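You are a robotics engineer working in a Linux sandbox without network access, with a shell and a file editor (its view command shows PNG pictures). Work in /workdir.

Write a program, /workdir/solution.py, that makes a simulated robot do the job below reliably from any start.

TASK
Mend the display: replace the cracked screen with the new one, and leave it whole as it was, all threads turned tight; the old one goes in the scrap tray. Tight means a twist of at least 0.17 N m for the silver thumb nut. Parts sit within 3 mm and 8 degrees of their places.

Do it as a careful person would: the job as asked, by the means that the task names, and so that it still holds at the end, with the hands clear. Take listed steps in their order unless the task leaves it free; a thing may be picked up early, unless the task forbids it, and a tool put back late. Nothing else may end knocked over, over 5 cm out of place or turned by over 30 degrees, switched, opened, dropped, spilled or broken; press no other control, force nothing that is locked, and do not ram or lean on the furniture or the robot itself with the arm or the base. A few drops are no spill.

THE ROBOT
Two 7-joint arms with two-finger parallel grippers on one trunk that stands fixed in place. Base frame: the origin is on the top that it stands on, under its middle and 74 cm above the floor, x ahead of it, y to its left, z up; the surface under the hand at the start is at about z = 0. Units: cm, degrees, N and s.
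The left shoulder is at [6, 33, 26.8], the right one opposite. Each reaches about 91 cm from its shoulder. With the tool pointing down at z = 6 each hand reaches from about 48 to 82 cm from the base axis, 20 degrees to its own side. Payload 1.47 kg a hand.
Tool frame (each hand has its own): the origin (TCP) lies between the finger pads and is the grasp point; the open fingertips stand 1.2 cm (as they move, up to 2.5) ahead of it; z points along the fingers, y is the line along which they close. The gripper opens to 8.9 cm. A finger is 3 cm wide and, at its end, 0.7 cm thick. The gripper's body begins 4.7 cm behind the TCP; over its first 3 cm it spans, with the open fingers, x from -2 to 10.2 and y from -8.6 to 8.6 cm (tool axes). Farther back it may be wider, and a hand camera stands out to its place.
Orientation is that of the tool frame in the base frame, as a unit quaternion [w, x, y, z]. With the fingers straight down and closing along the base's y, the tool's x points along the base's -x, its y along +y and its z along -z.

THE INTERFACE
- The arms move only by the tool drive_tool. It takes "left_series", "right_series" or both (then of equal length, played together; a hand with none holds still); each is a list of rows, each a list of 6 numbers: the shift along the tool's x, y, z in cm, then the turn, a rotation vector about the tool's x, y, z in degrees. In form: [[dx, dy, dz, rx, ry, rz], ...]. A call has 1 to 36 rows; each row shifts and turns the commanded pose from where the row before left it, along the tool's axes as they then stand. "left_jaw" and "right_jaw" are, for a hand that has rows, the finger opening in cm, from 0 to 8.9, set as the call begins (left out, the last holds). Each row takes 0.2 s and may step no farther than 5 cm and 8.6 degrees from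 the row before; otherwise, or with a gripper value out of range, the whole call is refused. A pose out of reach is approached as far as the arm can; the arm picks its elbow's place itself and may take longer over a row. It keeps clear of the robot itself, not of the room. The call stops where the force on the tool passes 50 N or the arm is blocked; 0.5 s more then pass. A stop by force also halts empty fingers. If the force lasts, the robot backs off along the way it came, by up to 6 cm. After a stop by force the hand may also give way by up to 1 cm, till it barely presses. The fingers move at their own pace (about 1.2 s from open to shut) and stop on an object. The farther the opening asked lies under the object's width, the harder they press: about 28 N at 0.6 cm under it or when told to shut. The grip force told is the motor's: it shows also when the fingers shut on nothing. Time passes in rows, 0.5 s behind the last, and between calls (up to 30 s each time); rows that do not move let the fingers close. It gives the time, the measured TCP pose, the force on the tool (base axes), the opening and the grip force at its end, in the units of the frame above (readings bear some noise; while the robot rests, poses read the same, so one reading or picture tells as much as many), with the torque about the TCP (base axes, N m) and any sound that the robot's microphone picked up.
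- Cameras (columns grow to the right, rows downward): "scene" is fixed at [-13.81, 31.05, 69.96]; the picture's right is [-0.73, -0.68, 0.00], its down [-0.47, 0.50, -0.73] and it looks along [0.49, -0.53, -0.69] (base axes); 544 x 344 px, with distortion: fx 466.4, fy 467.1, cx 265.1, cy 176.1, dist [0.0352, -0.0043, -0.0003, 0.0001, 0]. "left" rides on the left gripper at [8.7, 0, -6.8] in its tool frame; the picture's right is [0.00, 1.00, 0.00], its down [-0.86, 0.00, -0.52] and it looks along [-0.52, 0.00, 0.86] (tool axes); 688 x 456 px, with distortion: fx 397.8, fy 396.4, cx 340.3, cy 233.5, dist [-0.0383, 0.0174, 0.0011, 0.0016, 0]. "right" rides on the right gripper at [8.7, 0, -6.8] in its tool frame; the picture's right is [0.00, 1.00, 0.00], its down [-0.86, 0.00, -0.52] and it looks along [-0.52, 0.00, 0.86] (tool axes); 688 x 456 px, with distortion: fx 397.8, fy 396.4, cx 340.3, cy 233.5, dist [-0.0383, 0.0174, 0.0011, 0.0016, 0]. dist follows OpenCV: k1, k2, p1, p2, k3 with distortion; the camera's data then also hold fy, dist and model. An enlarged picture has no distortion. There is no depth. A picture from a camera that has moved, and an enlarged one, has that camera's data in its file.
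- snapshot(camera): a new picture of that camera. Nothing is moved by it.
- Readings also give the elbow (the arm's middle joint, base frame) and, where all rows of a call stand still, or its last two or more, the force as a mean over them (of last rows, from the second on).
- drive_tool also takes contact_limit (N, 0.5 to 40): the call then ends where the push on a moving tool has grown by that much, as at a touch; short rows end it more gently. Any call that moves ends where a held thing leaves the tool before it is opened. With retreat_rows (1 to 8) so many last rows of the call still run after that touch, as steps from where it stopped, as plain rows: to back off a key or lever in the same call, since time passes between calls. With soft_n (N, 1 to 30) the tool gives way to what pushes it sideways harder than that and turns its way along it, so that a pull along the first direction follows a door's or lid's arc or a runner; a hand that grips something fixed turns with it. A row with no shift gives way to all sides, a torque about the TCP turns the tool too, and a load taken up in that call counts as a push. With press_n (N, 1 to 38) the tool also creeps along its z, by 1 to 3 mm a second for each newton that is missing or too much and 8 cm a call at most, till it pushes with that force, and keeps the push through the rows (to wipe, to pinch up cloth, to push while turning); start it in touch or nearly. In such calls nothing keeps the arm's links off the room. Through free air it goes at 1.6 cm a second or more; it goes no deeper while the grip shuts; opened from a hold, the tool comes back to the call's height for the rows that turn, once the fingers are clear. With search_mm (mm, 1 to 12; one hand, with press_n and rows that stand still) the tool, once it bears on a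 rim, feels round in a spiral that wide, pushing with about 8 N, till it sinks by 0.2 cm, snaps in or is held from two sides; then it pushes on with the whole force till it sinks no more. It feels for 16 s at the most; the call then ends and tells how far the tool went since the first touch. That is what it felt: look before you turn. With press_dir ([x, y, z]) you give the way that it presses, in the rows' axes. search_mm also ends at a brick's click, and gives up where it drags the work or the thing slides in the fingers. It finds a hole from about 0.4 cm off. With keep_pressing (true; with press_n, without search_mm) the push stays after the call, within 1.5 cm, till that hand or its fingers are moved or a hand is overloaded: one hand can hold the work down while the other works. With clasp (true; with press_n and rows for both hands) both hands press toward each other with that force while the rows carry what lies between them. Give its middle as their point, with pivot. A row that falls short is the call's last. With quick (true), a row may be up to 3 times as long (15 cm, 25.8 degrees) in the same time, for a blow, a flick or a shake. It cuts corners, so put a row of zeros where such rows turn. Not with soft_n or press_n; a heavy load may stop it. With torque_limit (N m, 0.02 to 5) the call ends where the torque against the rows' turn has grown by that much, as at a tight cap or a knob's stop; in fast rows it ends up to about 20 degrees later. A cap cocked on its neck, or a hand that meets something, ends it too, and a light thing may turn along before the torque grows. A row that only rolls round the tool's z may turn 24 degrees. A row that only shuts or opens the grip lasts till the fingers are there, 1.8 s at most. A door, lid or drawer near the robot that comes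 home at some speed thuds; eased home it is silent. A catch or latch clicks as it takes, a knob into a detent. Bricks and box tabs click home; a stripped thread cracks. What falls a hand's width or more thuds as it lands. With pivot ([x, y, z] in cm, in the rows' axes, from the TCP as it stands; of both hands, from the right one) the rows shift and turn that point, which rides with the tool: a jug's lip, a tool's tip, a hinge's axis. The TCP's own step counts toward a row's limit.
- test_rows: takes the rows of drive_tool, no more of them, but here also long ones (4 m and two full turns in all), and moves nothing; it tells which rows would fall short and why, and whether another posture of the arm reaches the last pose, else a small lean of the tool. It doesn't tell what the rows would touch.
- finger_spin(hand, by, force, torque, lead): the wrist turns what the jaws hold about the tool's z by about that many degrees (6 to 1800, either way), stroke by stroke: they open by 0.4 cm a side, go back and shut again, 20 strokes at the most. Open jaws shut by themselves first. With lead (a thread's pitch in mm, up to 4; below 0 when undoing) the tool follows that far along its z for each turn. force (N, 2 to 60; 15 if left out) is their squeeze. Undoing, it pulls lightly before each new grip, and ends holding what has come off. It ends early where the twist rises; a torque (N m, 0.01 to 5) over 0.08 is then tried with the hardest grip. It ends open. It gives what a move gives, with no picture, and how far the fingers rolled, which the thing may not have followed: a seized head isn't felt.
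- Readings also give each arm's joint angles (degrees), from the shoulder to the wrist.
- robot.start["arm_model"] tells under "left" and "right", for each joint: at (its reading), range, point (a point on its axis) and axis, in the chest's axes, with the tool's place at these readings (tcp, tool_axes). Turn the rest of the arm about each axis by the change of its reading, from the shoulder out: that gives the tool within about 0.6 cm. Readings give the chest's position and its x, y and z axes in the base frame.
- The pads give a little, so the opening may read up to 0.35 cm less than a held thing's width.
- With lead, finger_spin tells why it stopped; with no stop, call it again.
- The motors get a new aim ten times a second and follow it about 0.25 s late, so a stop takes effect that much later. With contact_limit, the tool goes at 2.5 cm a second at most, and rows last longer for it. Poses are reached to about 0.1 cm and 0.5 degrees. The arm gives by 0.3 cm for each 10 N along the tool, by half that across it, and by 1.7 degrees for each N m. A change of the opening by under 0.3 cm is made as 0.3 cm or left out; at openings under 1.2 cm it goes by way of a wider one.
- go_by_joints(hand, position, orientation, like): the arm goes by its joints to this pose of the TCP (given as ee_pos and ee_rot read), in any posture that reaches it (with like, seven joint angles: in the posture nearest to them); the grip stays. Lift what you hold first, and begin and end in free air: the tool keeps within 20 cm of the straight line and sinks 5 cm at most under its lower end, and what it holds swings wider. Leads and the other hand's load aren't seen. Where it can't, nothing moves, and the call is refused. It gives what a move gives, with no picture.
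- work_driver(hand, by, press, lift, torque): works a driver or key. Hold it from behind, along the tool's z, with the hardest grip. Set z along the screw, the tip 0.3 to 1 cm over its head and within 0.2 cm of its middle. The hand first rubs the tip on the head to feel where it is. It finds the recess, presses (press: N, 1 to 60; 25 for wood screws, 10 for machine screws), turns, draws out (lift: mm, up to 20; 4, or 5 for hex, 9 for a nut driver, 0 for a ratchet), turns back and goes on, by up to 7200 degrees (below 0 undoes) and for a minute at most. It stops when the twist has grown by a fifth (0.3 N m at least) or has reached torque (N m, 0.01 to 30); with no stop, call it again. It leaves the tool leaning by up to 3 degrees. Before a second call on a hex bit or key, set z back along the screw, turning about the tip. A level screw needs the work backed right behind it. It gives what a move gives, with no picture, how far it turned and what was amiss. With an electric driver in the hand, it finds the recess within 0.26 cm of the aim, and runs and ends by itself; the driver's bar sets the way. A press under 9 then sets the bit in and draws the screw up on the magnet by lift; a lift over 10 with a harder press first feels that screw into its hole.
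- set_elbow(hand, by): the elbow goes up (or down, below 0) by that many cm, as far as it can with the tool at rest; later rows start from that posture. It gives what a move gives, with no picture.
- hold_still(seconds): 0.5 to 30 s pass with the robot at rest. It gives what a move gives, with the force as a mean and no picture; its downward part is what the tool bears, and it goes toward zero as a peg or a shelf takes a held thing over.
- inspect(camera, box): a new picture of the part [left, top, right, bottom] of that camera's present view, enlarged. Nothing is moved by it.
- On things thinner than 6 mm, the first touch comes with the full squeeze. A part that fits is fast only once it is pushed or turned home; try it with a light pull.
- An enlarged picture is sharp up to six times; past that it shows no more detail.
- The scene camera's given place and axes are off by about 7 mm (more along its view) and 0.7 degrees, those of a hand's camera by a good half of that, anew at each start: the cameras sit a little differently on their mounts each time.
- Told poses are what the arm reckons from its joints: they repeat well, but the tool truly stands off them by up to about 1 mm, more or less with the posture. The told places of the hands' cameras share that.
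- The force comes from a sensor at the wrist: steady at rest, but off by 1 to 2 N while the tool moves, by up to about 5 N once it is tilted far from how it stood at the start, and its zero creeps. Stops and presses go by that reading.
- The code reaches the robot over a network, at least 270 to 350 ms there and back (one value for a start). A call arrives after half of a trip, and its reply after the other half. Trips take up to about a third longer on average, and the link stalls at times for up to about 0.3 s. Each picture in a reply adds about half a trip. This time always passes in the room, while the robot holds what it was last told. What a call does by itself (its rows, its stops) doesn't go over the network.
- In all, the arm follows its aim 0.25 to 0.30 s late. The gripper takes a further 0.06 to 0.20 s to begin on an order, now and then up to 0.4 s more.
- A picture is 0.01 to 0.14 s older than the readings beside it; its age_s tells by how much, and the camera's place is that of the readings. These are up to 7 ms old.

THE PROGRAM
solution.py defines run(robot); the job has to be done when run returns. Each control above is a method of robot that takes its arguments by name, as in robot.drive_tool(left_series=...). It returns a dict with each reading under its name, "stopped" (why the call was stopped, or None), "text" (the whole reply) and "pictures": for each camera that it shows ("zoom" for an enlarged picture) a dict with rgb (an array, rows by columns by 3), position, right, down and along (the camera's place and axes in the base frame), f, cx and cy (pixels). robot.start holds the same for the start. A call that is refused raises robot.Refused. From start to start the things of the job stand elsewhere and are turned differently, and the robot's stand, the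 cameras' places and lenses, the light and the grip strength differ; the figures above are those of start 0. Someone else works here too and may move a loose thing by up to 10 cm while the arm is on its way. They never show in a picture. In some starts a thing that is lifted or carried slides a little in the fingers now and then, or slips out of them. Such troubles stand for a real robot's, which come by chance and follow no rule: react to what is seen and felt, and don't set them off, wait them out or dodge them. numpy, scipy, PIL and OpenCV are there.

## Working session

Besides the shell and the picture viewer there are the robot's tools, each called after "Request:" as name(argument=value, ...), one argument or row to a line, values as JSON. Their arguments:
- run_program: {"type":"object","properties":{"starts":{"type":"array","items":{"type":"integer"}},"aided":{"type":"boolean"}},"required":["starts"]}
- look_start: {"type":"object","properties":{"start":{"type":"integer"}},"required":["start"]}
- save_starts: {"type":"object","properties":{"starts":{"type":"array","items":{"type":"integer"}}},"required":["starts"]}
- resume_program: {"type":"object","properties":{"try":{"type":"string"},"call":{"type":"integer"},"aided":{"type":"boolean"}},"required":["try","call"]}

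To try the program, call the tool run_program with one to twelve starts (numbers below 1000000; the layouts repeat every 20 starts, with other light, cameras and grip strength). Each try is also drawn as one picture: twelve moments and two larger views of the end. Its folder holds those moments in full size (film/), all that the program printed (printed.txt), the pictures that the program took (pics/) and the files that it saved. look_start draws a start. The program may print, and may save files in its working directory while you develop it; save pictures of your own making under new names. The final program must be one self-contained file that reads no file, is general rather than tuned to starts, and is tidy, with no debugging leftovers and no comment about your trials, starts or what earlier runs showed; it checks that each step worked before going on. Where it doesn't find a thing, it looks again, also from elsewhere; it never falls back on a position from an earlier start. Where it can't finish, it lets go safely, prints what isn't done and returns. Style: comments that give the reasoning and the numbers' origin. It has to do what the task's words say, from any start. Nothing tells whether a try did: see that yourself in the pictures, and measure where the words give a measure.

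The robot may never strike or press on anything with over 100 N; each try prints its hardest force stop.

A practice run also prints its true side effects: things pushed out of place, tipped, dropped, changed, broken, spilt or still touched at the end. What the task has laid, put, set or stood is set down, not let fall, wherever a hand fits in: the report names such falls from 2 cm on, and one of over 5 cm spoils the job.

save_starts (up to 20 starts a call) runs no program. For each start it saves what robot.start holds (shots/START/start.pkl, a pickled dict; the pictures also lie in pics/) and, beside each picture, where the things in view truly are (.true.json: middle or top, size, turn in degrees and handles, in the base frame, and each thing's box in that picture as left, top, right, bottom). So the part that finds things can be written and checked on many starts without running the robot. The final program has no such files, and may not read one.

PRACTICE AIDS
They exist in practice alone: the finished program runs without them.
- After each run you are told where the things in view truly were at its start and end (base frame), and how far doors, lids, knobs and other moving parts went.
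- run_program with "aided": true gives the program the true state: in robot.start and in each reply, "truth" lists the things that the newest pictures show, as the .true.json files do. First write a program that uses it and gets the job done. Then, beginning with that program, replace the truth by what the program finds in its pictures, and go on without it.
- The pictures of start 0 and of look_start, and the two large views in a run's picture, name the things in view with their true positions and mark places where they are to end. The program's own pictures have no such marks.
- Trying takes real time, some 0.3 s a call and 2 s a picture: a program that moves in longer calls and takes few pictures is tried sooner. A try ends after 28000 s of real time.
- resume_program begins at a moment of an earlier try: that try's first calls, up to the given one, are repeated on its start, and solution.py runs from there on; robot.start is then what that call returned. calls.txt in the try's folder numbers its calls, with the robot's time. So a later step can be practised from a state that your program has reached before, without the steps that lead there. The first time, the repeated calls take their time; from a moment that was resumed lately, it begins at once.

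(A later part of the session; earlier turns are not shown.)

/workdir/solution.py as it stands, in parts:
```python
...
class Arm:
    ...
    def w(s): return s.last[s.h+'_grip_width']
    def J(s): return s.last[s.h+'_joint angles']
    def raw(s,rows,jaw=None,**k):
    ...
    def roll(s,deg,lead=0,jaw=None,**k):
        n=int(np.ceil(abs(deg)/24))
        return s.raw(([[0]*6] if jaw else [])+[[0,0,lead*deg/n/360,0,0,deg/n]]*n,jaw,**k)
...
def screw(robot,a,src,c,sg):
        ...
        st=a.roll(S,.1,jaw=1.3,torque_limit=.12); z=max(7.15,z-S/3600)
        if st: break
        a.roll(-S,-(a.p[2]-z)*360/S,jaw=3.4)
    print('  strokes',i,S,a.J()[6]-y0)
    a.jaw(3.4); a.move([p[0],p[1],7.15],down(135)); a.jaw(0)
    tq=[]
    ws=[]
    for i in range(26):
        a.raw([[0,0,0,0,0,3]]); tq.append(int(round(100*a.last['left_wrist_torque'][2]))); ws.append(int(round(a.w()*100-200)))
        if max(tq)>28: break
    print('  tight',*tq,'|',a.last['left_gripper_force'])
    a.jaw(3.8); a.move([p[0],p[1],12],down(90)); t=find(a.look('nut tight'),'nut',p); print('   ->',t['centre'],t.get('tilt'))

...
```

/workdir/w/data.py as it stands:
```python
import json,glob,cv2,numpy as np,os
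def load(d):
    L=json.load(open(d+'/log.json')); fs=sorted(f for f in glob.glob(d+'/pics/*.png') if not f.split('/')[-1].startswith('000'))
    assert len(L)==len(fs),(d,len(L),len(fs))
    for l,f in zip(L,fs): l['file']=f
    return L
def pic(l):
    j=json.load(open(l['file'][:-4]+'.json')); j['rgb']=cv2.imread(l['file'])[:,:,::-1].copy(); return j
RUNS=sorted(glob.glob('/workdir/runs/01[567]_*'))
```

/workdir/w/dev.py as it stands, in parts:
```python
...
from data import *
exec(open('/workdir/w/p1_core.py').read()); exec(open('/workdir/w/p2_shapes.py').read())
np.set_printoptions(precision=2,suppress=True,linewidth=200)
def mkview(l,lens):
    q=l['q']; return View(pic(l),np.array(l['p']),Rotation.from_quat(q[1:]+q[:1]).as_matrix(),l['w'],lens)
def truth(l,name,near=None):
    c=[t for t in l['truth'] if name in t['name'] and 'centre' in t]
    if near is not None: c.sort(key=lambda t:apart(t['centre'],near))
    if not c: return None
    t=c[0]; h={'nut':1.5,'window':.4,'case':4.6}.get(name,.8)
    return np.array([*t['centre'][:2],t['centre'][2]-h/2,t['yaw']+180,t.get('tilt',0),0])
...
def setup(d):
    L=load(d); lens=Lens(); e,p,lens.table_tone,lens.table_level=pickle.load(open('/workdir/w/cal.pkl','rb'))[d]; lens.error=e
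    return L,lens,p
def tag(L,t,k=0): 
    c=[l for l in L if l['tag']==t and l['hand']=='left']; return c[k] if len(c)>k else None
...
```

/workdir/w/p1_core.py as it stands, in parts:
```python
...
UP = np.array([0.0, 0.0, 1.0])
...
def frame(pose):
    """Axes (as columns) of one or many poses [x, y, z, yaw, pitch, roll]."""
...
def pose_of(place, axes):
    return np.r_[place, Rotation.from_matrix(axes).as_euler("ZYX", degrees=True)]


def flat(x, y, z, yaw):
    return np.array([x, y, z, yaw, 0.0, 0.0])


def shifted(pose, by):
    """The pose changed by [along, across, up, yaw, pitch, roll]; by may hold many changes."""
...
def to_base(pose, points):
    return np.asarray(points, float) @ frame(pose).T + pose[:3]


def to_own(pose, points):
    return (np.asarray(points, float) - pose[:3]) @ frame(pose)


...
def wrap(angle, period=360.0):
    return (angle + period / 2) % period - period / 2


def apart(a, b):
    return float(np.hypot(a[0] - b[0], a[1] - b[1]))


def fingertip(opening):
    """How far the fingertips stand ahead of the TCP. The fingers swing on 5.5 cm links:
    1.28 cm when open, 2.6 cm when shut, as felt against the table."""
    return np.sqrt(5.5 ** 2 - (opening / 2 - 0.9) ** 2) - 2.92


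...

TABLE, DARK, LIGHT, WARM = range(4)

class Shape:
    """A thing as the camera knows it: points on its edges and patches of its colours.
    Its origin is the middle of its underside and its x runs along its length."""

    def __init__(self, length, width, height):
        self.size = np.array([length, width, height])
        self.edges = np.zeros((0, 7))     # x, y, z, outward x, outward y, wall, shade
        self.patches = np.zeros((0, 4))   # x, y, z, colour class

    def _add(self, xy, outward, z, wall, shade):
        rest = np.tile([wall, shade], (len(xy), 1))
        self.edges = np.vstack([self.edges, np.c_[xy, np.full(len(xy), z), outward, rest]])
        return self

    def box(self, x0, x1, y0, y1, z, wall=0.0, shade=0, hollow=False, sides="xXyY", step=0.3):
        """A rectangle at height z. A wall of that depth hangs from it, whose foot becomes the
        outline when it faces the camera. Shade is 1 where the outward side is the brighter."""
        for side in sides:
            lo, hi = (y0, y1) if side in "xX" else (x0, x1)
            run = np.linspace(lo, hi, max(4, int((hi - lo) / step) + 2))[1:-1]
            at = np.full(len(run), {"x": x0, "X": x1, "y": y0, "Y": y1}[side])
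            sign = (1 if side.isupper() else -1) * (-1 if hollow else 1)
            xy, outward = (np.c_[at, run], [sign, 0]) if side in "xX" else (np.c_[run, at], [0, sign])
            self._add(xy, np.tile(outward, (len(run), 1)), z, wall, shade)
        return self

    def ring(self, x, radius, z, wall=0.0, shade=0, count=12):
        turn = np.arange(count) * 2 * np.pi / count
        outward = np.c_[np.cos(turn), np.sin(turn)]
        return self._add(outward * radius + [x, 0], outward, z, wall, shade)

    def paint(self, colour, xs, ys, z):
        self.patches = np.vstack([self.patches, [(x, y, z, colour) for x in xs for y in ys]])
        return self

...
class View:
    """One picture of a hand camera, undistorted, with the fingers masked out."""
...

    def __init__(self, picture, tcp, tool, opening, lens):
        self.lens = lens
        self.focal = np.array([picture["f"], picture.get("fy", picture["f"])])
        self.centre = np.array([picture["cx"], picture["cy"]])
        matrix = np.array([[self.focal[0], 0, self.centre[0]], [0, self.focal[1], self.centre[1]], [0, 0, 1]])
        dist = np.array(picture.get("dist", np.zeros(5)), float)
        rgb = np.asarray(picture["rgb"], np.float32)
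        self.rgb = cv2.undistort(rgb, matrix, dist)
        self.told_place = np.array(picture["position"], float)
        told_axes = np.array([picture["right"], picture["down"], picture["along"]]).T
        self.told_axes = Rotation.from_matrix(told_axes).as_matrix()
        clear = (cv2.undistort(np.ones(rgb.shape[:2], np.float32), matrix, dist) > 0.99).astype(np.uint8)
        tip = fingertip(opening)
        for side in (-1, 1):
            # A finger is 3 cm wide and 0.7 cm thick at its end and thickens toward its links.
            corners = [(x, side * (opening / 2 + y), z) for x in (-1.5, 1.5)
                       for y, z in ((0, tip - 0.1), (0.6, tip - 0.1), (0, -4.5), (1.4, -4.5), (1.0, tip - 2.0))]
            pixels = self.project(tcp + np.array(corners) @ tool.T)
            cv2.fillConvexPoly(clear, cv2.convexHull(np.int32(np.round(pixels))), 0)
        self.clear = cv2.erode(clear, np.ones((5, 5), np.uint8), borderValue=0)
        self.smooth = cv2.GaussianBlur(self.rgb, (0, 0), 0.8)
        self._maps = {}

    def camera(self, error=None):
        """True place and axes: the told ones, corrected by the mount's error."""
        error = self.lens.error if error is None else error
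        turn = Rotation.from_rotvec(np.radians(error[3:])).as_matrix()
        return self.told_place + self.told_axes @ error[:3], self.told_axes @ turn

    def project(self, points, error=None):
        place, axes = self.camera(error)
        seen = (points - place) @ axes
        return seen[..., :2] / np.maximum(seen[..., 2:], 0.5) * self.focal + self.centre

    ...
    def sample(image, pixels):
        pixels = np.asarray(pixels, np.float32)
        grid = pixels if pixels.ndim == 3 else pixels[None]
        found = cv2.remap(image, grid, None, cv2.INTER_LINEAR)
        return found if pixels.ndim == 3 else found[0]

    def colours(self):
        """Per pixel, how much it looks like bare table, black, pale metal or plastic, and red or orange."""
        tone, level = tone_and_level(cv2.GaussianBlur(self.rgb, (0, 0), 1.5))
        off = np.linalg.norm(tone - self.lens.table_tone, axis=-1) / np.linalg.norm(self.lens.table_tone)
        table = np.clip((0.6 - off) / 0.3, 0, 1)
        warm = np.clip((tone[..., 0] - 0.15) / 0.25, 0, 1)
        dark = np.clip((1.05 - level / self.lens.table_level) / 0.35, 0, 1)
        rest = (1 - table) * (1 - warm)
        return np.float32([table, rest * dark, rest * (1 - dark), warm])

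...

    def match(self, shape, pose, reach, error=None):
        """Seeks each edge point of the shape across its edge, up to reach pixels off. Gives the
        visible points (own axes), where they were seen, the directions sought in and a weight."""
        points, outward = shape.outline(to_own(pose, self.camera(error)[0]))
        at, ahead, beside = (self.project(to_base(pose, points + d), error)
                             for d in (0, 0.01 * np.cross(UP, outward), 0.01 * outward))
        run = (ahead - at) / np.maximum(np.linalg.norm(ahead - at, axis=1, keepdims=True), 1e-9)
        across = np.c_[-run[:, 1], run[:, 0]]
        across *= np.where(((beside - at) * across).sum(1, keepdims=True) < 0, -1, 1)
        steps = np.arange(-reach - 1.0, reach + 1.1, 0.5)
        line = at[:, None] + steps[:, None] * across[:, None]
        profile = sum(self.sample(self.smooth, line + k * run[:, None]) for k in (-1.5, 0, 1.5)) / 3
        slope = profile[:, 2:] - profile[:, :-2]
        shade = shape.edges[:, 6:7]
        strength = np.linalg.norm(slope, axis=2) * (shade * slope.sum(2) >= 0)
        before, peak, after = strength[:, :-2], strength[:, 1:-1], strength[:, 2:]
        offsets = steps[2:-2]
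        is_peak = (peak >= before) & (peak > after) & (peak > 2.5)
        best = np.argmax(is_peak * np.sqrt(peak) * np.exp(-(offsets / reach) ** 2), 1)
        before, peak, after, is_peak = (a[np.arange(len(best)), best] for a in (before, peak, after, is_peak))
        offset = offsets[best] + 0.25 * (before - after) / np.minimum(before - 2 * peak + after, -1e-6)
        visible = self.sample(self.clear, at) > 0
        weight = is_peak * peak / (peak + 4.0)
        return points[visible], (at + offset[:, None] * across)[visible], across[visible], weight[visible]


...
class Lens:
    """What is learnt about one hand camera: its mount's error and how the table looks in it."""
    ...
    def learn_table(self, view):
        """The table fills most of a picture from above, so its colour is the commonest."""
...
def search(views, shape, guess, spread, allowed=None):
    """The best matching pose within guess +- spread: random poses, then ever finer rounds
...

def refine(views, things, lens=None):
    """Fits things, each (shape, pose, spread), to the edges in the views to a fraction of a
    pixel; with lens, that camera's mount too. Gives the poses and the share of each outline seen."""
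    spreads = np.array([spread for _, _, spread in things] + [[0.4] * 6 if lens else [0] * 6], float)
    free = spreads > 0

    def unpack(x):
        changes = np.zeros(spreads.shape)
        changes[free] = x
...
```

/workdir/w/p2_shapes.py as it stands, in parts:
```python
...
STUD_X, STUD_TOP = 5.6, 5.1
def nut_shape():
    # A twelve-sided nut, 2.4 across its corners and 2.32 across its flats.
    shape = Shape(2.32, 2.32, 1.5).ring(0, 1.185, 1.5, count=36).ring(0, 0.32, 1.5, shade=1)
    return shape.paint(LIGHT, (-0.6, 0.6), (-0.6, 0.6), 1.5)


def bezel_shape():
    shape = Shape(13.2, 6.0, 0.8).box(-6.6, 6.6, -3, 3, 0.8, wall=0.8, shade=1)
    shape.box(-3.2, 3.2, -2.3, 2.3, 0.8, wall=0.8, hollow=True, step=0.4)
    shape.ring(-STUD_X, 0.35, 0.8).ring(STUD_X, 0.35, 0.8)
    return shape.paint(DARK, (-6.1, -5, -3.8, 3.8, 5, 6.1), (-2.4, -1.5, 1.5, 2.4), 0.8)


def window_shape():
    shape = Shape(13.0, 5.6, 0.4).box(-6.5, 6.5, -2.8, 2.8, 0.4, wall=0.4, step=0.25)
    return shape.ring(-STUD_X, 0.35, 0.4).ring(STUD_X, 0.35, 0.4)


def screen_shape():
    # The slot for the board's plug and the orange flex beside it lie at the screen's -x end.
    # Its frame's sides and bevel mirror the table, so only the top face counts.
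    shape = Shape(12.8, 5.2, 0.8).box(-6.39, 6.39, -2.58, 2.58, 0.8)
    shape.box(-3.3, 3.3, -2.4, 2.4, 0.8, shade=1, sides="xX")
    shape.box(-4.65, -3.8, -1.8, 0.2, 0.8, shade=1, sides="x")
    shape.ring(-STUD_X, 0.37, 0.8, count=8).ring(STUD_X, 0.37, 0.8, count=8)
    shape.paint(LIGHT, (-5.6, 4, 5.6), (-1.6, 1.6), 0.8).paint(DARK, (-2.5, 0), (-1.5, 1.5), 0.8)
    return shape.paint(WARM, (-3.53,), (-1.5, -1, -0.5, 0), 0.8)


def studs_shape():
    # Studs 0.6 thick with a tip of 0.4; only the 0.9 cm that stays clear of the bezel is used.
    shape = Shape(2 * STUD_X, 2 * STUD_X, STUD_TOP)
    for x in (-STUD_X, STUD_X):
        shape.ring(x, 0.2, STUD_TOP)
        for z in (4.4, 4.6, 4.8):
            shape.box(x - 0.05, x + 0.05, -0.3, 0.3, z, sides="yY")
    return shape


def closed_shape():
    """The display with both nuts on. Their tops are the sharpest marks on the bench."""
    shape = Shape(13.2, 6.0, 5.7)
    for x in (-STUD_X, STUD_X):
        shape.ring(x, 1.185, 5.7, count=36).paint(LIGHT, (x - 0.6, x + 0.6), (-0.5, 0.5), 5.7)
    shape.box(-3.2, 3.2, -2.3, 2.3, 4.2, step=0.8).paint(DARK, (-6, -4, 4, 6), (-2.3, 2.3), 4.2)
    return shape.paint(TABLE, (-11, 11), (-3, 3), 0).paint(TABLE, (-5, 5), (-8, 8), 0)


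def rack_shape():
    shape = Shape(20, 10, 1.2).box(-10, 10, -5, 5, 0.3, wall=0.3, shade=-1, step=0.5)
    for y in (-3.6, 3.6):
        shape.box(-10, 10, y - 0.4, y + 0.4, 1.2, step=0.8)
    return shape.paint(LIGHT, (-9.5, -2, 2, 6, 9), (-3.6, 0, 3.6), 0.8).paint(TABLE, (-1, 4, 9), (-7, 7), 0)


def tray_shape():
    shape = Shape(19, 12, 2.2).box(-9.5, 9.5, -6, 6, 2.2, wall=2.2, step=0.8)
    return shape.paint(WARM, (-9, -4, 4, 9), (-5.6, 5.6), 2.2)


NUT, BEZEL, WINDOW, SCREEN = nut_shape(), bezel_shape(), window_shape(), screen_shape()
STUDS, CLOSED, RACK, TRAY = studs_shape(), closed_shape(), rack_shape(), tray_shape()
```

```bash
cd /workdir/w; python - <<'E'
s=open('p1_core.py').read()
s=s.replace("TABLE, DARK, LIGHT, WARM = range(4)","TABLE, DARK, LIGHT, WARM, GREENISH, PLAIN = range(6)")
s=s.replace('''hollow=False, sides="xXyY", step=0.3):
        """A rectangle at height z. A wall of that depth hangs from it, whose foot becomes the
        outline when it faces the camera. Shade is 1 where the outward side is the brighter."""''','''hollow=False, sides="xXyY", count=24):
        """A rectangle at height z, with count points a side. A wall of that depth hangs from it,
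        whose foot is the outline when it faces the camera. Shade is 1 where the outward side
        is known to be the brighter and -1 where it is the darker."""''')
s=s.replace("np.linspace(lo, hi, max(4, int((hi - lo) / step) + 2))[1:-1]","np.linspace(lo, hi, count + 2)[1:-1]")
s=s.replace('''        """Per pixel, how much it looks like bare table, black, pale metal or plastic, and red or orange."""''','''        """Per pixel and colour class, how much the pixel looks like it, from 0 to 1."""''')
s=s.replace('''        return np.float32([table, rest * dark, rest * (1 - dark), warm])''','''        # The window makes whatever lies behind it 2 to 4 % greener; the circuit board is far greener.
        green = tone[..., 1] - self.lens.table_tone[1]
        greenish = np.clip(green / 0.05, 0, 1) * (green < 0.15)
        return np.float32([table, rest * dark, rest * (1 - dark), warm, greenish, 1 - greenish])''')
s=s.replace('''    def match(self, shape, pose, reach, error=None):''','''    def colour_match(self, shape, pose):
        """For each of the shape's colour patches that can be seen, how well it has its colour."""
        pixels = self.project(to_base(pose, shape.patches[:, :3]))
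        maps = self.maps(3)[self.BINS:]
        found = [self.sample(maps[int(colour)], [pixel])[0] for pixel, colour in zip(pixels, shape.patches[:, 3])]
        return np.array(found)[self.sample(self.clear, pixels) > 0]

    def match(self, shape, pose, reach, error=None):''')
i=s.index("def refine(")
s=s[:i]+'''def refine(views, shape, pose, spread, lens=None):
    """Fits the pose to the edges in the views to a fraction of a pixel; with lens, that camera's
    mount too. Gives the pose and the share of the outline that was seen where it should be."""
    spreads = np.r_[spread, np.full(6, 0.4 if lens else 0)]
    free = spreads > 0

    def unpack(x):
        change = np.zeros(12)
        change[free] = x
        return shifted(pose, change[:6]), lens.error + change[6:] if lens else None

    def misses(x, matches):
        at, error = unpack(x)
        return np.concatenate([((view.project(to_base(at, points), error) - seen) * across).sum(1)
                               for view, (points, seen, across, _) in zip(views, matches)])

    x = np.zeros(free.sum())
    prior = np.diag(spreads[free] ** -2.0)
    for reach in (4, 3, 2, 2):
        at, error = unpack(x)
        matches = [view.match(shape, at, reach, error) for view in views]
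        weight = np.concatenate([found[3] for found in matches])
        for _ in range(3):
            miss = misses(x, matches)
            slopes = np.array([(misses(x + 1e-3 * e, matches) - miss) / 1e-3 for e in np.eye(len(x))])
            trust = weight / (1 + (miss / (0.35 * reach)) ** 2) ** 2
            x -= np.linalg.solve((slopes * trust) @ slopes.T + prior, (slopes * trust) @ miss + prior @ x)
    hits = np.sum((weight > 0) & (np.abs(misses(x, matches)) < 1.5))
    at, error = unpack(x)
    if lens:
        lens.error = error
    # A thing that is more than half hidden can't get a full share.
    return at, hits / max(len(weight), 0.5 * len(shape.edges) * len(views))


def locate(views, shape, guess, spread, allowed=None):
    """Pose of a thing within guess +- spread, and from 0 to 1 how well edges and colours match."""
    pose = search(views, shape, guess, spread, allowed)
    if pose is None:
        return guess, 0.0
    pose, share = refine(views, shape, pose, spread)
    if not len(shape.patches):
        return pose, share
    colours = np.concatenate([view.colour_match(shape, pose) for view in views])
    return pose, np.sqrt(share * colours.sum() / max(len(colours), 1))
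'''
open('p1_core.py','w').write(s)
s=open('p2_shapes.py').read()
s=s.replace("hollow=True, step=0.4","hollow=True, count=12").replace("wall=0.4, step=0.25","wall=0.4, count=30")
s=s.replace("""    return shape.ring(-STUD_X, 0.35, 0.4).ring(STUD_X, 0.35, 0.4)
""","""    shape.ring(-STUD_X, 0.35, 0.4).ring(STUD_X, 0.35, 0.4)
    for colour, x, y in ((GREENISH, 6.1, 2.4), (PLAIN, 7.0, 3.3)):
        shape.paint(colour, np.linspace(-5, 5, 6), (-y, y), 0.4).paint(colour, (-x, x), (-1.5, 1.5), 0.4)
    return shape
""")
s=s.replace('shade=1, sides="xX")','shade=1, sides="xX", count=16)').replace('shade=1, sides="x")','shade=1, sides="x", count=6)').replace('z, sides="yY")','z, sides="yY", count=2)')
s=s.replace("4.2, step=0.8)","4.2, count=6)").replace("shade=-1, step=0.5)","shade=-1)").replace("shape.box(-10, 10, y - 0.4, y + 0.4, 1.2, step=0.8)",'shape.box(-10, 10, y - 0.4, y + 0.4, 1.2, sides="yY", count=12)').replace("wall=2.2, step=0.8","wall=2.2")
open('p2_shapes.py','w').write(s)
E
cat > t5.py <<'E'
from dev import *
rng=np.random.default_rng(1)
def test(shape,t,k,spread,tn=None,z=None):
    Q=[];C=[]
    for d in RUNS:
        L,lens,p=setup(d); l=tag(L,t,k)
        if l is None: continue
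        g=truth(l,tn,l['p']) if tn else shifted(p,[0,0,z])
        if g is None or g[4]>2: continue
        if tn=='nut': g[3]=0
        v=mkview(l,lens); r,q=locate([v],shape,g,spread); Q.append(q); C.append(v.colour_match(shape,r).mean())
    print('%-20s'%t,k,tn or 'ABSENT z%s'%z,'q',np.percentile(Q,[0,50,100]),'colour',np.percentile(C,[0,50,100]))
S=np.array([1,1,0,8,0,0.]); N=np.array([1,1,0,0,0,0.]); C=np.array([.3,.3,0,2,0,0])
test(NUT,'nut on stud',0,N,'nut'),test(NUT,'nut low',0,N,'nut'),test(NUT,'nut gripped',0,N,'nut'),test(NUT,'bezel high',0,N*7,z=4.2)
test(BEZEL,'bezel high',0,C,'bezel'),test(BEZEL,'bezel low',0,C,'bezel'),test(BEZEL,'bezel gripped',0,C,'bezel'),test(BEZEL,'bezel low',1,S,'bezel'),test(BEZEL,'window high',0,C,z=3.4),test(BEZEL,'bezel high',0,C,z=3.0)
test(WINDOW,'window high',0,C,'window'),test(WINDOW,'window low',0,C,'window'),test(WINDOW,'window gripped',0,C,'window'),test(WINDOW,'window high',1,S,'window'),test(WINDOW,'window low',1,S,'window'),test(WINDOW,'window gripped',1,C,'window'),test(WINDOW,'window over studs',0,C*.3,'window')
test(WINDOW,'cracked high',0,C,z=3.),test(WINDOW,'bezel high',0,C,z=3.),test(WINDOW,'case before new',0,C,z=3.)
test(SCREEN,'cracked high',0,C,'cracked'),test(SCREEN,'cracked low',0,C,'cracked'),test(SCREEN,'cracked gripped',0,C,'cracked'),test(SCREEN,'new high',0,S,'new'),test(SCREEN,'new low',0,S,'new'),test(SCREEN,'case before new',0,C,z=2.2),test(SCREEN,'cracked high',0,C,z=1.8)
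E
python t5.py
```

```text
nut on stud          0 nut q [1. 1. 1.] colour [1. 1. 1.]
nut low              0 nut q [1. 1. 1.] colour [1. 1. 1.]
nut gripped          0 nut q [1. 1. 1.] colour [1. 1. 1.]
bezel high           0 ABSENT z4.2 q [0.44 0.57 0.75] colour [0.63 0.85 1.  ]
bezel high           0 bezel q [0.79 0.85 0.91] colour [0.79 0.95 1.  ]
bezel low            0 bezel q [0.7  0.79 0.91] colour [0.63 0.84 1.  ]
bezel gripped        0 bezel q [0.65 0.81 0.87] colour [0.61 0.87 1.  ]
bezel low            1 bezel q [0.66 0.77 0.87] colour [0.63 0.82 0.97]
window high          0 ABSENT z3.4 q [0.19 0.25 0.34] colour [0.06 0.11 0.18]
bezel high           0 ABSENT z3.0 q [0.58 0.65 0.77] colour [0.86 0.97 1.  ]
window high          0 window q [0.64 0.68 0.72] colour [0.49 0.55 0.58]
window low           0 window q [0.62 0.67 0.72] colour [0.54 0.57 0.7 ]
window gripped       0 window q [0.58 0.65 0.74] colour [0.46 0.58 0.67]
window high          1 window q [0.8  0.86 0.9 ] colour [0.65 0.76 0.82]
window low           1 window q [0.77 0.8  0.85] colour [0.63 0.68 0.75]
window gripped       1 window q [0.75 0.8  0.83] colour [0.59 0.7  0.73]
window over studs    0 window q [0.71 0.87 0.9 ] colour [0.78 0.83 0.89]
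cracked high         0 ABSENT z3.0 q [0.45 0.55 0.59] colour [0.3  0.39 0.5 ]
bezel high           0 ABSENT z3.0 q [0.46 0.5  0.54] colour [0.41 0.46 0.5 ]
case before new      0 ABSENT z3.0 q [0.47 0.54 0.6 ] colour [0.32 0.44 0.5 ]
cracked high         0 cracked q [0.92 0.95 0.98] colour [0.87 0.92 0.98]
cracked low          0 cracked q [0.9  0.92 0.95] colour [0.83 0.87 0.91]
cracked gripped      0 cracked q [0.85 0.9  0.93] colour [0.79 0.87 0.91]
new high             0 new q [0.95 1.   1.  ] colour [0.92 1.   1.  ]
new low              0 new q [0.88 0.92 0.95] colour [0.83 0.87 0.93]
case before new      0 ABSENT z2.2 q [0.31 0.45 0.54] colour [0.31 0.43 0.46]
cracked high         0 ABSENT z1.8 q [0.68 0.73 0.78] colour [0.85 0.93 0.99]
```

```bash
cd /workdir/w; python - <<'E'
s=open('p1_core.py').read()
s=s.replace('''    Its origin is the middle of its underside and its x runs along its length."""

    def __init__(self, length, width, height):
        self.size = np.array([length, width, height])
''','''    Its origin is the middle of its underside and its x runs along its length.
    A match of at least sure counts as the thing; clutter in its place stays below that."""

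    def __init__(self, length, width, height, sure):
        self.size = np.array([length, width, height])
        self.sure = sure
''')
s=s.replace('''    def __init__(self, picture, tcp, tool, opening, lens):''','''    def __init__(self, picture, tcp, tool, opening, lens):''')
open('p1_core.py','w').write(s)
s=open('p2_shapes.py').read()
for a,b in (("2.32, 2.32, 1.5",.85),("13.2, 6.0, 0.8",.6),("13.0, 5.6, 0.4",.58),("12.8, 5.2, 0.8",.75),("2 * STUD_X, STUD_TOP",.6),("13.2, 6.0, 5.7",.7),("20, 10, 1.2",.6),("19, 12, 2.2",.6)):
    assert a+")" in s,a; s=s.replace(a+")",a+", sure=%s)"%b)
open('p2_shapes.py','w').write(s)
E
cat > p3_arm.py <<'E'


# ---------------------------------------------------------------- the arms

FLIP = np.diag([-1.0, 1.0, -1.0])    # a hand that takes a thing from above, in that thing's axes
STILL = [0.0] * 6


class Trouble(Exception):
    """A step went wrong in a way that a new attempt may put right."""


class GiveUp(Exception):
    """The job can't be finished."""


def down(yaw):
    """Tool axes with the fingers straight down; the hand's camera then looks toward yaw."""
    return frame(flat(0, 0, 0, yaw)) @ FLIP


def turn_between(a, b):
    """The rotation vector from axes a to axes b, in a's axes and in degrees."""
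    return Rotation.from_matrix(a.T @ b).as_rotvec(degrees=True)


class Arm:
    """One arm. Rows are relative, so it keeps track of the pose that it has commanded."""

    def __init__(self, robot, hand, swivel):
        self.robot, self.hand = robot, hand
        self.swivel = swivel    # the third joint's angle that keeps the elbow up and out of the way
        self.model = {key: np.array(value) for key, value in robot.start["arm_model"][hand].items()}
        self.reply = robot.start
        self.place, self.axes = self.measured()
        self.lens = Lens()

    def read(self, name):
        return np.array(self.reply[f"{self.hand}_{name}"])

    def measured(self):
        return self.read("ee_pos"), Rotation.from_quat(np.roll(self.read("ee_rot"), -1)).as_matrix()

    def opening(self):
        return float(self.read("grip_width"))

    def look(self):
        picture = self.robot.snapshot(camera=self.hand)["pictures"][self.hand]
        return View(picture, *self.measured(), self.opening(), self.lens)

    def forward(self, joints):
        """The tool's place and axes at these joint angles."""
        turns = Rotation.from_rotvec(self.model["axis"] * (joints - self.model["at"])[:, None], degrees=True)
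        place, axes = self.model["tcp"], self.model["tool_axes"].T
        for point, turn in zip(self.model["point"][::-1], turns.as_matrix()[::-1]):
            place, axes = point + turn @ (place - point), turn @ axes
        chest = np.array(self.robot.start["chest axes"]).T
        return self.robot.start["chest position"] + chest @ place, chest @ axes

    def joints_for(self, place, axes):
        """Joint angles for a pose with the elbow up, or None where that is out of reach."""
        def miss(joints):
            at, facing = self.forward(joints)
            return np.r_[at - place, turn_between(facing, axes), joints[2] - self.swivel]

        low, high = (self.model["range"] + [2, -2]).T
        fit = least_squares(miss, np.clip(self.read("joint angles"), low + 1, high - 1), bounds=(low, high))
        return fit.x if np.abs(fit.fun).max() < 0.05 else None

    def reaches(self, place, axes):
        """Whether the pose is in reach with 1 cm to spare, since a stretched arm follows badly."""
        outward = (place - self.model["point"][0]) * [1, 1, 0]
        return self.joints_for(place + outward / np.linalg.norm(outward), axes) is not None

    def swing(self, joints, place=None, axes=None):
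        """Goes by the joints, through free air, to their pose or to the given one in that posture."""
        if place is None:
            place, axes = self.forward(np.array(joints))
        self.reply = self.robot.go_by_joints(
            hand=self.hand, position=place.tolist(), like=[float(angle) for angle in joints],
            orientation=np.roll(Rotation.from_matrix(axes).as_quat(), 1).tolist())
        self.place, self.axes = place, axes

    def drive(self, rows, jaw=None, **options):
        """Plays rows and tells whether a touch or a twist ended them early."""
        options[f"{self.hand}_series"] = np.asarray(rows, float).tolist()
        if jaw is not None:
            options[f"{self.hand}_jaw"] = float(jaw)
        self.reply = self.robot.drive_tool(**options)
        stopped = self.reply["stopped"]
        for row in rows:
            self.place = self.place + self.axes @ row[:3]
            self.axes = self.axes @ Rotation.from_rotvec(row[3:], degrees=True).as_matrix()
        if stopped:
            # The hand gives way for a moment after a stop; where it comes to rest is the new command.
            self.reply = self.robot.drive_tool(**{f"{self.hand}_series": [STILL] * 2})
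        # Poses are reached to 0.1 cm and 0.5 degrees. A greater miss means the command has changed.
        place, axes = self.measured()
        miss, twist = np.abs(place - self.place), np.linalg.norm(turn_between(axes, self.axes))
        self.place = np.where(miss > (0.07 if stopped else [0.25, 0.25, 0.1]), place, self.place)
        self.axes = axes if twist > 0.8 else self.axes
        if stopped and "left the tool" in stopped:
            raise Trouble("it slipped out of the fingers")
        if stopped and not {"contact_limit", "torque_limit", "press_n"} & set(options):
            raise Trouble(stopped)
        if not stopped and "press_n" not in options and (miss.max() > 0.8 or twist > 5):
            raise Trouble("the arm fell short of its aim")
        return bool(stopped)

    def follow(self, poses, jaw=None, **options):
        """Drives through poses (place, axes) that lie one row apart."""
        poses = [(self.place, self.axes)] + list(poses)
        rows = [np.r_[a.T @ (q - p), turn_between(a, b)] for (p, a), (q, b) in zip(poses, poses[1:])]
        return any(self.drive(rows[first:first + 36], jaw, **options) for first in range(0, len(rows), 36))

    def move(self, place, axes=None, jaw=None, step=3.0, **options):
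        """Goes straight to a pose, by step cm and at most 7 degrees a row."""
        axes = self.axes if axes is None else axes
        return self.follow(line((self.place, self.axes), (np.array(place, float), axes), step), jaw, **options)

    def rise(self, height):
        if self.place[2] < height - 0.3:
            self.move([*self.place[:2], height])

    def hover(self, place, axes, jaw=None):
        """Goes up and over to a pose above everything on the bench, and lifts the elbow if it has sagged."""
        place = np.array(place, float)
        self.rise(min(place[2], HOVER))
        self.move(place, axes, jaw)
        if abs(self.read("joint angles")[2] - self.swivel) > 5:
            joints = self.joints_for(place, axes)
            if joints is not None:
                self.swing(joints, place, axes)

    def grip(self, opening):
        self.drive([STILL], opening)

    def weight(self):
        """The downward force on the tool at rest."""
        self.drive([STILL] * 4)
        return -self.read("mean force")[2]

    def spin(self, degrees, sink=0.0, jaw=None, **options):
        """Sets the fingers, then rolls about them (clockwise from above) while sinking by so many cm."""
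        count = int(np.ceil(max(abs(degrees), 1) / 24))
        rows = [STILL] * (jaw is not None) + [[0, 0, sink / count, 0, 0, degrees / count]] * count
        return self.drive(rows, jaw, **options)

    def free_roll(self):
        """How far the hand can roll back and on from here, in whole steps of 15 degrees."""
        limits = []
        for way in (-1, 1):
            count = int((150 + way * self.read("joint angles")[6]) // 15)
            rows = [[0, 0, 0, 0, 0, 15 * way]] * (count + 1)
            short = re.search(r"fall short: row (\d+)", self.robot.test_rows(**{f"{self.hand}_series": rows})["text"])
            limits.append(15 * way * (min(count, int(short.group(1)) - 2) if short else count))
        return limits


def line(start, end, step):
    """Poses (place, axes) along a straight way, step cm and at most 7 degrees apart."""
    shift, turn = end[0] - start[0], turn_between(start[1], end[1])
    count = int(np.ceil(max(np.linalg.norm(shift) / step, np.linalg.norm(turn) / 7, 1)))
    return [(start[0] + part * shift, start[1] @ Rotation.from_rotvec(part * turn, degrees=True).as_matrix())
            for part in np.arange(1, count + 1) / count]
E
cat > p4_job.py <<'E'


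# ---------------------------------------------------------------- the bench

HOVER = 12.0        # TCP height for looking and for empty travel: the tips clear the nuts by 4 cm
CLEARANCE = 1.3     # under a carried thing; a longer slide in the fingers would end in a drop anyway
SLACK = 0.4         # between each open finger and what it is about to take
SQUEEZE = 1.05      # closing by this much under a thing's width gives the full grip
RAIL_TOP, TRAY_FLOOR = 1.2, 0.4
PITCH, TURNS = 0.1, 6    # the studs' thread, and how often a nut turns between its start and its seat
TIGHT = 0.27             # N m; 0.17 is asked, the reading wavers by 0.02 and the thread bears 0.4


class Part:
    """A loose thing: where it was last seen, and its height in the finished display."""

    def __init__(self, name, shape, pose, seat, stud=0.0):
        self.name, self.shape, self.pose = name, shape, pose
        self.seat = [stud, 0, seat]
        self.length, self.width, self.height = shape.size
        self.in_hand = None     # its place and axes in the tool's frame while it is held

    def corners(self, pose=None):
        signs = np.array([(x, y, z) for x in (-0.5, 0.5) for y in (-0.5, 0.5) for z in (0, 1)])
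        return to_base(self.pose if pose is None else pose, signs * self.shape.size)

    def held_pose(self, place, axes):
        return pose_of(place + axes @ self.in_hand[0], axes @ self.in_hand[1])

    def note_grip(self, arm, pose):
        """Keeps where it sits in the hand. The jaws centre and square it across themselves."""
        place, axes = arm.measured()
        turn = axes.T @ frame(pose)
        side = np.array([0, np.sign(turn[1, 1]), 0])
        up = turn[:, 2] * [1, 0, 1] / np.hypot(turn[0, 2], turn[2, 2])
        self.in_hand = (axes.T @ (pose[:3] - place)) * [1, 0, 1], np.c_[np.cross(side, up), side, up]

    def tool_for(self, pose):
        """The tool's place and axes that bring it, as it is held, to this pose."""
        axes = frame(pose) @ self.in_hand[1].T
        return pose[:3] - axes @ self.in_hand[0], axes


class Relief:
    """The heights of what is known to stand on the table, on a 1 mm grid of 2 m by 2 m."""

    def __init__(self):
        self.grid = np.zeros((2000, 2000), np.float32)

    @staticmethod
    def cells(points):
        return np.clip(np.int32(np.round(np.asarray(points)[..., :2] * 10 + 1000)), 0, 1999)

    def add(self, pose, xs, ys, top):
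        """A box in the pose's axes, with its top at that height in them."""
        points = to_base(pose, [(x, y, top) for x in np.arange(xs[0], xs[1] + 0.03, 0.06)
                                for y in np.arange(ys[0], ys[1] + 0.03, 0.06)])
        np.maximum.at(self.grid, tuple(self.cells(points).T), points[:, 2])

    def add_part(self, part, pose):
        self.add(pose, (-part.length / 2, part.length / 2), (-part.width / 2, part.width / 2), part.height)

    def under(self, points):
        cells = self.cells(points)
        return self.grid[cells[..., 0], cells[..., 1]]

    def gap(self, points):
        """How far the lowest of these points is above what lies under it."""
        return (points[..., 2] - self.under(points)).min(-1)


def lattice(xs, ys, z, step=0.3):
    """Points that cover a rectangle, edges included."""
    along = [np.linspace(low, high, int(np.ceil((high - low) / step)) + 1) for low, high in (xs, ys)]
    return np.stack(np.meshgrid(*along, [z]), -1).reshape(-1, 3)


def underside(part, margin=0.0, step=0.3):
    x, y = part.length / 2 + margin, part.width / 2 + margin
    return lattice((-x, x), (-y, y), 0, step)


def hand_points(width):
    """The lowest points of a hand about a thing of this width, open or shut, in the tool's frame."""
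    tip = fingertip(width)
    finger = np.vstack([lattice((-1.5, 1.5), (width / 2 + 0.15, width / 2 + SLACK + 0.75), tip, 0.2),
                        lattice((-1.5, 1.5), (width / 2 + 0.15, width / 2 + SLACK + 1.4), tip - 2.0)])
    return np.vstack([finger, finger * [1, -1, 1], lattice((-2, 10.2), (-8.6, 8.6), -4.7, 1.0)])


# ---------------------------------------------------------------- the job

class Job:
    def __init__(self, robot):
        self.left, self.right = Arm(robot, "left", swivel=0), Arm(robot, "right", swivel=20)
        self.parts = []
        self.undone = ["take off the nuts, the bezel and the window", "put the cracked screen in the scrap tray",
                       "fit the new screen, the window and the bezel", "put on the nuts and tighten them"]

    def do(self):
        self.survey()
        for part in (*self.nuts, self.bezel, self.window):
            self.persist(self.lay, self.left, part, self.parking[part])
        self.undone.pop(0)
        self.scrap()
        self.undone.pop(0)
        for part in (self.new, self.window, self.bezel):
            self.persist(self.fit, self.left, part)
        self.undone.pop(0)
        for nut in self.nuts:
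            self.persist(self.screw_on, self.left, nut)
        for nut in self.nuts:
            self.persist(self.tighten, self.left, nut)
        self.inspect()
        self.undone.pop(0)

    def persist(self, step, arm, part, *more):
        """Tries a step until it works. Each attempt begins by looking where the part is now."""
        for _ in range(6):
            try:
                return step(arm, part, *more)
            except Trouble as trouble:
                print(f"{part.name}: {trouble}; trying again")
                self.let_go(arm, part)
        raise GiveUp(f"no attempt with the {part.name} worked")

    # ------------------------------------------------------------ getting to know the bench

    def park_right(self):
        """Folds the right arm up high, where it leaves the whole bench to the left one."""
        self.right.rise(16)
        self.right.swing([0, -22, 0, 78, 0, 100, self.right.read("joint angles")[6]])

    def survey(self):
        arm = self.left
        self.park_right()
        # The leaflet stands 26.5 high, so the hand turns round above that.
        arm.rise(35)
        arm.move([30, arm.place[1], 35], down(90))
        views, found = [], {}
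        for place in ([38, -14, 33], [38, 0, 35], [36, -26, 31], [48, -10, 36]):
            arm.hover(place, down(180))
            views.append(arm.look())
            arm.lens.learn_table(views[0])
            middle = flat(place[0] - 10, place[1], 0, 90)
            self.display, match = locate(views[-1:], CLOSED, middle, [25, 18, 0, 90, 0, 0])
            if match >= CLOSED.sure - 0.2:    # the camera's mount is not yet known
                break
        else:
            raise GiveUp("the display was not found")
        self.lookout = arm.place, arm.axes
        self.display = self.calibrate(arm, CLOSED, self.display)
        self.jig = self.display
        self.overview = views[-1]
        self.rack = self.find_fixture(RACK, "rack", flat(*self.display[:2], 0, 0), [20, 28, 0, 90, 0, 0])
        self.tray = self.find_fixture(TRAY, "scrap tray", flat(*self.display[:2], 0, 180), [20, 28, 0, 90, 0, 0])

        def stacked(name, shape, seat, stud=0.0):
            return Part(name, shape, shifted(self.display, [stud, 0, seat]), seat, stud)

        self.nuts = [stacked("first nut", NUT, 4.2, -STUD_X), stacked("second nut", NUT, 4.2, STUD_X)]
        self.bezel, self.window = stacked("bezel", BEZEL, 3.4), stacked("window", WINDOW, 3.0)
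        self.old = stacked("cracked screen", SCREEN, 2.2)
        on_rack = shifted(self.rack, [0, 0, RAIL_TOP, 90])
        self.new = Part("new screen", SCREEN, on_rack, 2.2)
        self.parts = [*self.nuts, self.bezel, self.window, self.old, self.new]
        self.new.pose, match = locate([self.overview], SCREEN, on_rack, [2, 9, 0, 180, 0, 0])
        if match < SCREEN.sure:
            self.new.pose = on_rack
            self.seek(arm, self.new)
        self.plan_places()

    def calibrate(self, arm, shape, pose):
        """Learns the error of the camera's mount, and with it the thing's true pose, from views
        at several heights and headings: only the right mount makes them all agree."""
        marks = np.array([[x, 0, shape.size[2]] for x in (-STUD_X, STUD_X)])
        for _ in range(3):
            views, seen = [], []
            for height, yaw in ((16, 180), (13, 135), (13, 60), (19, 90), (11, 90)):
                try:
                    arm.hover([*pose[:2], height], down(yaw))
                except Trouble:
                    continue
                view = arm.look()
                found, match = locate([view], shape, pose, [2, 2, 1.2, 5, 0, 0])
                if match >= shape.sure:
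                    views.append(view)
                    seen.append(view.project(to_base(found, marks)))
            if len(views) < 3:
                continue

            def miss(x):
                points = to_base(shifted(pose, [x[6], x[7], 0, x[8]]), marks)
                # The mount is off by about 0.4 cm and 0.4 degrees.
                return np.r_[np.ravel([view.project(points, x[:6]) for view in views]) - np.ravel(seen), x[:6] / 0.4]

            x = least_squares(miss, np.zeros(9), loss="soft_l1").x
            arm.lens.error = x[:6]
            pose, share = refine(views, shape, shifted(pose, [x[6], x[7], 0, x[8]]), [0.5, 0.5, 0, 2, 0, 0], arm.lens)
            if share >= 0.7:
                return pose
        raise GiveUp(f"the views of the {arm.hand} camera do not agree")

    def find_fixture(self, shape, name, guess, spread):
        """Finds the rack or the tray in the overview, or failing that from either side of it."""
        view = self.overview
        for aside in (12, -12, None):
            pose, match = locate([view], shape, guess, spread)
            if match >= shape.sure:
                return pose
            if aside:
                self.left.hover(self.lookout[0] + [0, aside, 0], self.lookout[1])
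                view = self.left.look()
        raise GiveUp(f"the {name} was not found")

    def relief(self, without=None, studs=True):
        relief = Relief()
        relief.add(self.jig, (-8.15, 8.15), (-4.45, 4.45), 0.6)
        relief.add(self.jig, (-7.2, 7.2), (-3.6, 3.6), 1.4)
        relief.add(self.display, (-6.6, 6.6), (-3, 3), 2.2)
        for x in (-STUD_X, STUD_X) * studs:
            relief.add(self.display, (x - 0.3, x + 0.3), (-0.3, 0.3), STUD_TOP)
        relief.add(self.rack, (-10, 10), (-5, 5), 0.3)
        relief.add(self.tray, (-9.5, 9.5), (-6, 6), TRAY_FLOOR)
        for side in (-1, 1):
            relief.add(self.rack, (-10, 10), sorted((3.2 * side, 4 * side)), RAIL_TOP)
            relief.add(self.tray, (-9.5, 9.5), sorted((5.5 * side, 6 * side)), 2.2)
            relief.add(self.tray, sorted((9 * side, 9.5 * side)), (-6, 6), 2.2)
        for part in self.parts:
            if part is not without:
                relief.add_part(part, part.pose)
        return relief

    def plan_places(self):
        """Chooses where each part waits and how the cracked screen gets to the tray."""
        # The rack has room for three plates with 1.5 cm for a finger between them.
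        away = -1 if to_own(self.rack, self.new.pose[:3])[0] > 3 else 1
        self.parking = {part: shifted(self.rack, [away * x, 0, RAIL_TOP, 90])
                        for part, x in ((self.window, 0.5), (self.bezel, 7.9))}
        # Inside the tray's walls, screen and open fingers have 2 cm to spare along it and 1 cm across.
        spots = [shifted(self.tray, [x, y, TRAY_FLOOR]) for y in (0, -0.9, 0.9) for x in (0, -1.8, 1.8)]
        spots = [(arm, spot) for arm in (self.left, self.right) for spot in spots if self.in_reach(arm, spot)]
        if not spots:
            raise GiveUp("neither arm reaches the tray")
        self.scrap_arm, self.scrap_spot = spots[0]
        relief = self.relief()
        # Other places lie beside the display, on the side away from the robot and off the plates' way.
        if self.scrap_arm is self.right:
            self.parking[self.old] = self.bare_spot(self.old, relief, [-6.5, -9.5], self.left, self.right)
        for nut in self.nuts:
            self.parking[nut] = self.bare_spot(nut, relief, [nut.seat[0], -8], self.left)

    @staticmethod
    def in_reach(arm, pose):
        return all(arm.reaches(np.array([*pose[:2], z]), down(pose[3])) for z in (3, HOVER))

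    def bare_spot(self, part, relief, wish, *arms):
        """Takes the pose nearest to wish (along and across the display) where the overview shows
        bare table for the part and for the fingers beside it."""
        room = lattice((-part.length / 2 - 1, part.length / 2 + 1), (-part.width / 2 - 1.8, part.width / 2 + 1.8), 0)
        table = self.overview.maps(3)[View.BINS + TABLE]
        for offset in sorted(lattice((-12, 12), (-12, 12), 0, 0.5), key=np.linalg.norm):
            pose = shifted(self.display, offset + [*wish, 0])
            points = to_base(pose, room)
            if (not relief.under(points).any() and View.sample(table, self.overview.project(points)).min() > 0.5
                    and all(self.in_reach(arm, pose) for arm in arms)):
                relief.add_part(part, pose)
                return pose
        raise GiveUp(f"there is no room to put the {part.name} down")

    # ------------------------------------------------------------ finding parts

    def heading(self, part):
        """The hand's yaw over a part. It has room to turn between 0 and 180 degrees."""
        return self.display[3] if part.shape is NUT else 100 + wrap(part.pose[3] - 100, 180)

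    def on_studs(self, part):
        off = to_own(self.display, part.pose[:3]) - part.seat
        square = part.shape is NUT or abs(wrap(part.pose[3] - self.display[3], 180)) < 3
        return np.hypot(off[0], off[1]) < 0.4 and square

    def recognise(self, arm, part, play=None):
        """Looks whether the part is still where it was, within play, and notes its exact pose."""
        play = play or (0.3 if self.on_studs(part) else 1.0)
        spread = [play, play, 0, 0 if part.shape is NUT else 7 * play, 0, 0]
        pose, match = locate([arm.look()], part.shape, part.pose, spread)
        if match >= part.shape.sure:
            part.pose = pose
        return match >= part.shape.sure

    def find(self, arm, part):
        """Ends with the open hand above the part and the part's pose freshly measured."""
        for _ in range(3):
            arm.hover([*part.pose[:2], HOVER], down(self.heading(part)), part.width + 2 * SLACK)
            if self.recognise(arm, part):
                return
            self.seek(arm, part)
        raise GiveUp(f"the {part.name} could not be made out")

    def seek(self, arm, part):
        """Looks for a part that has been moved or has fallen."""
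        relief = self.relief(without=part, studs=False)
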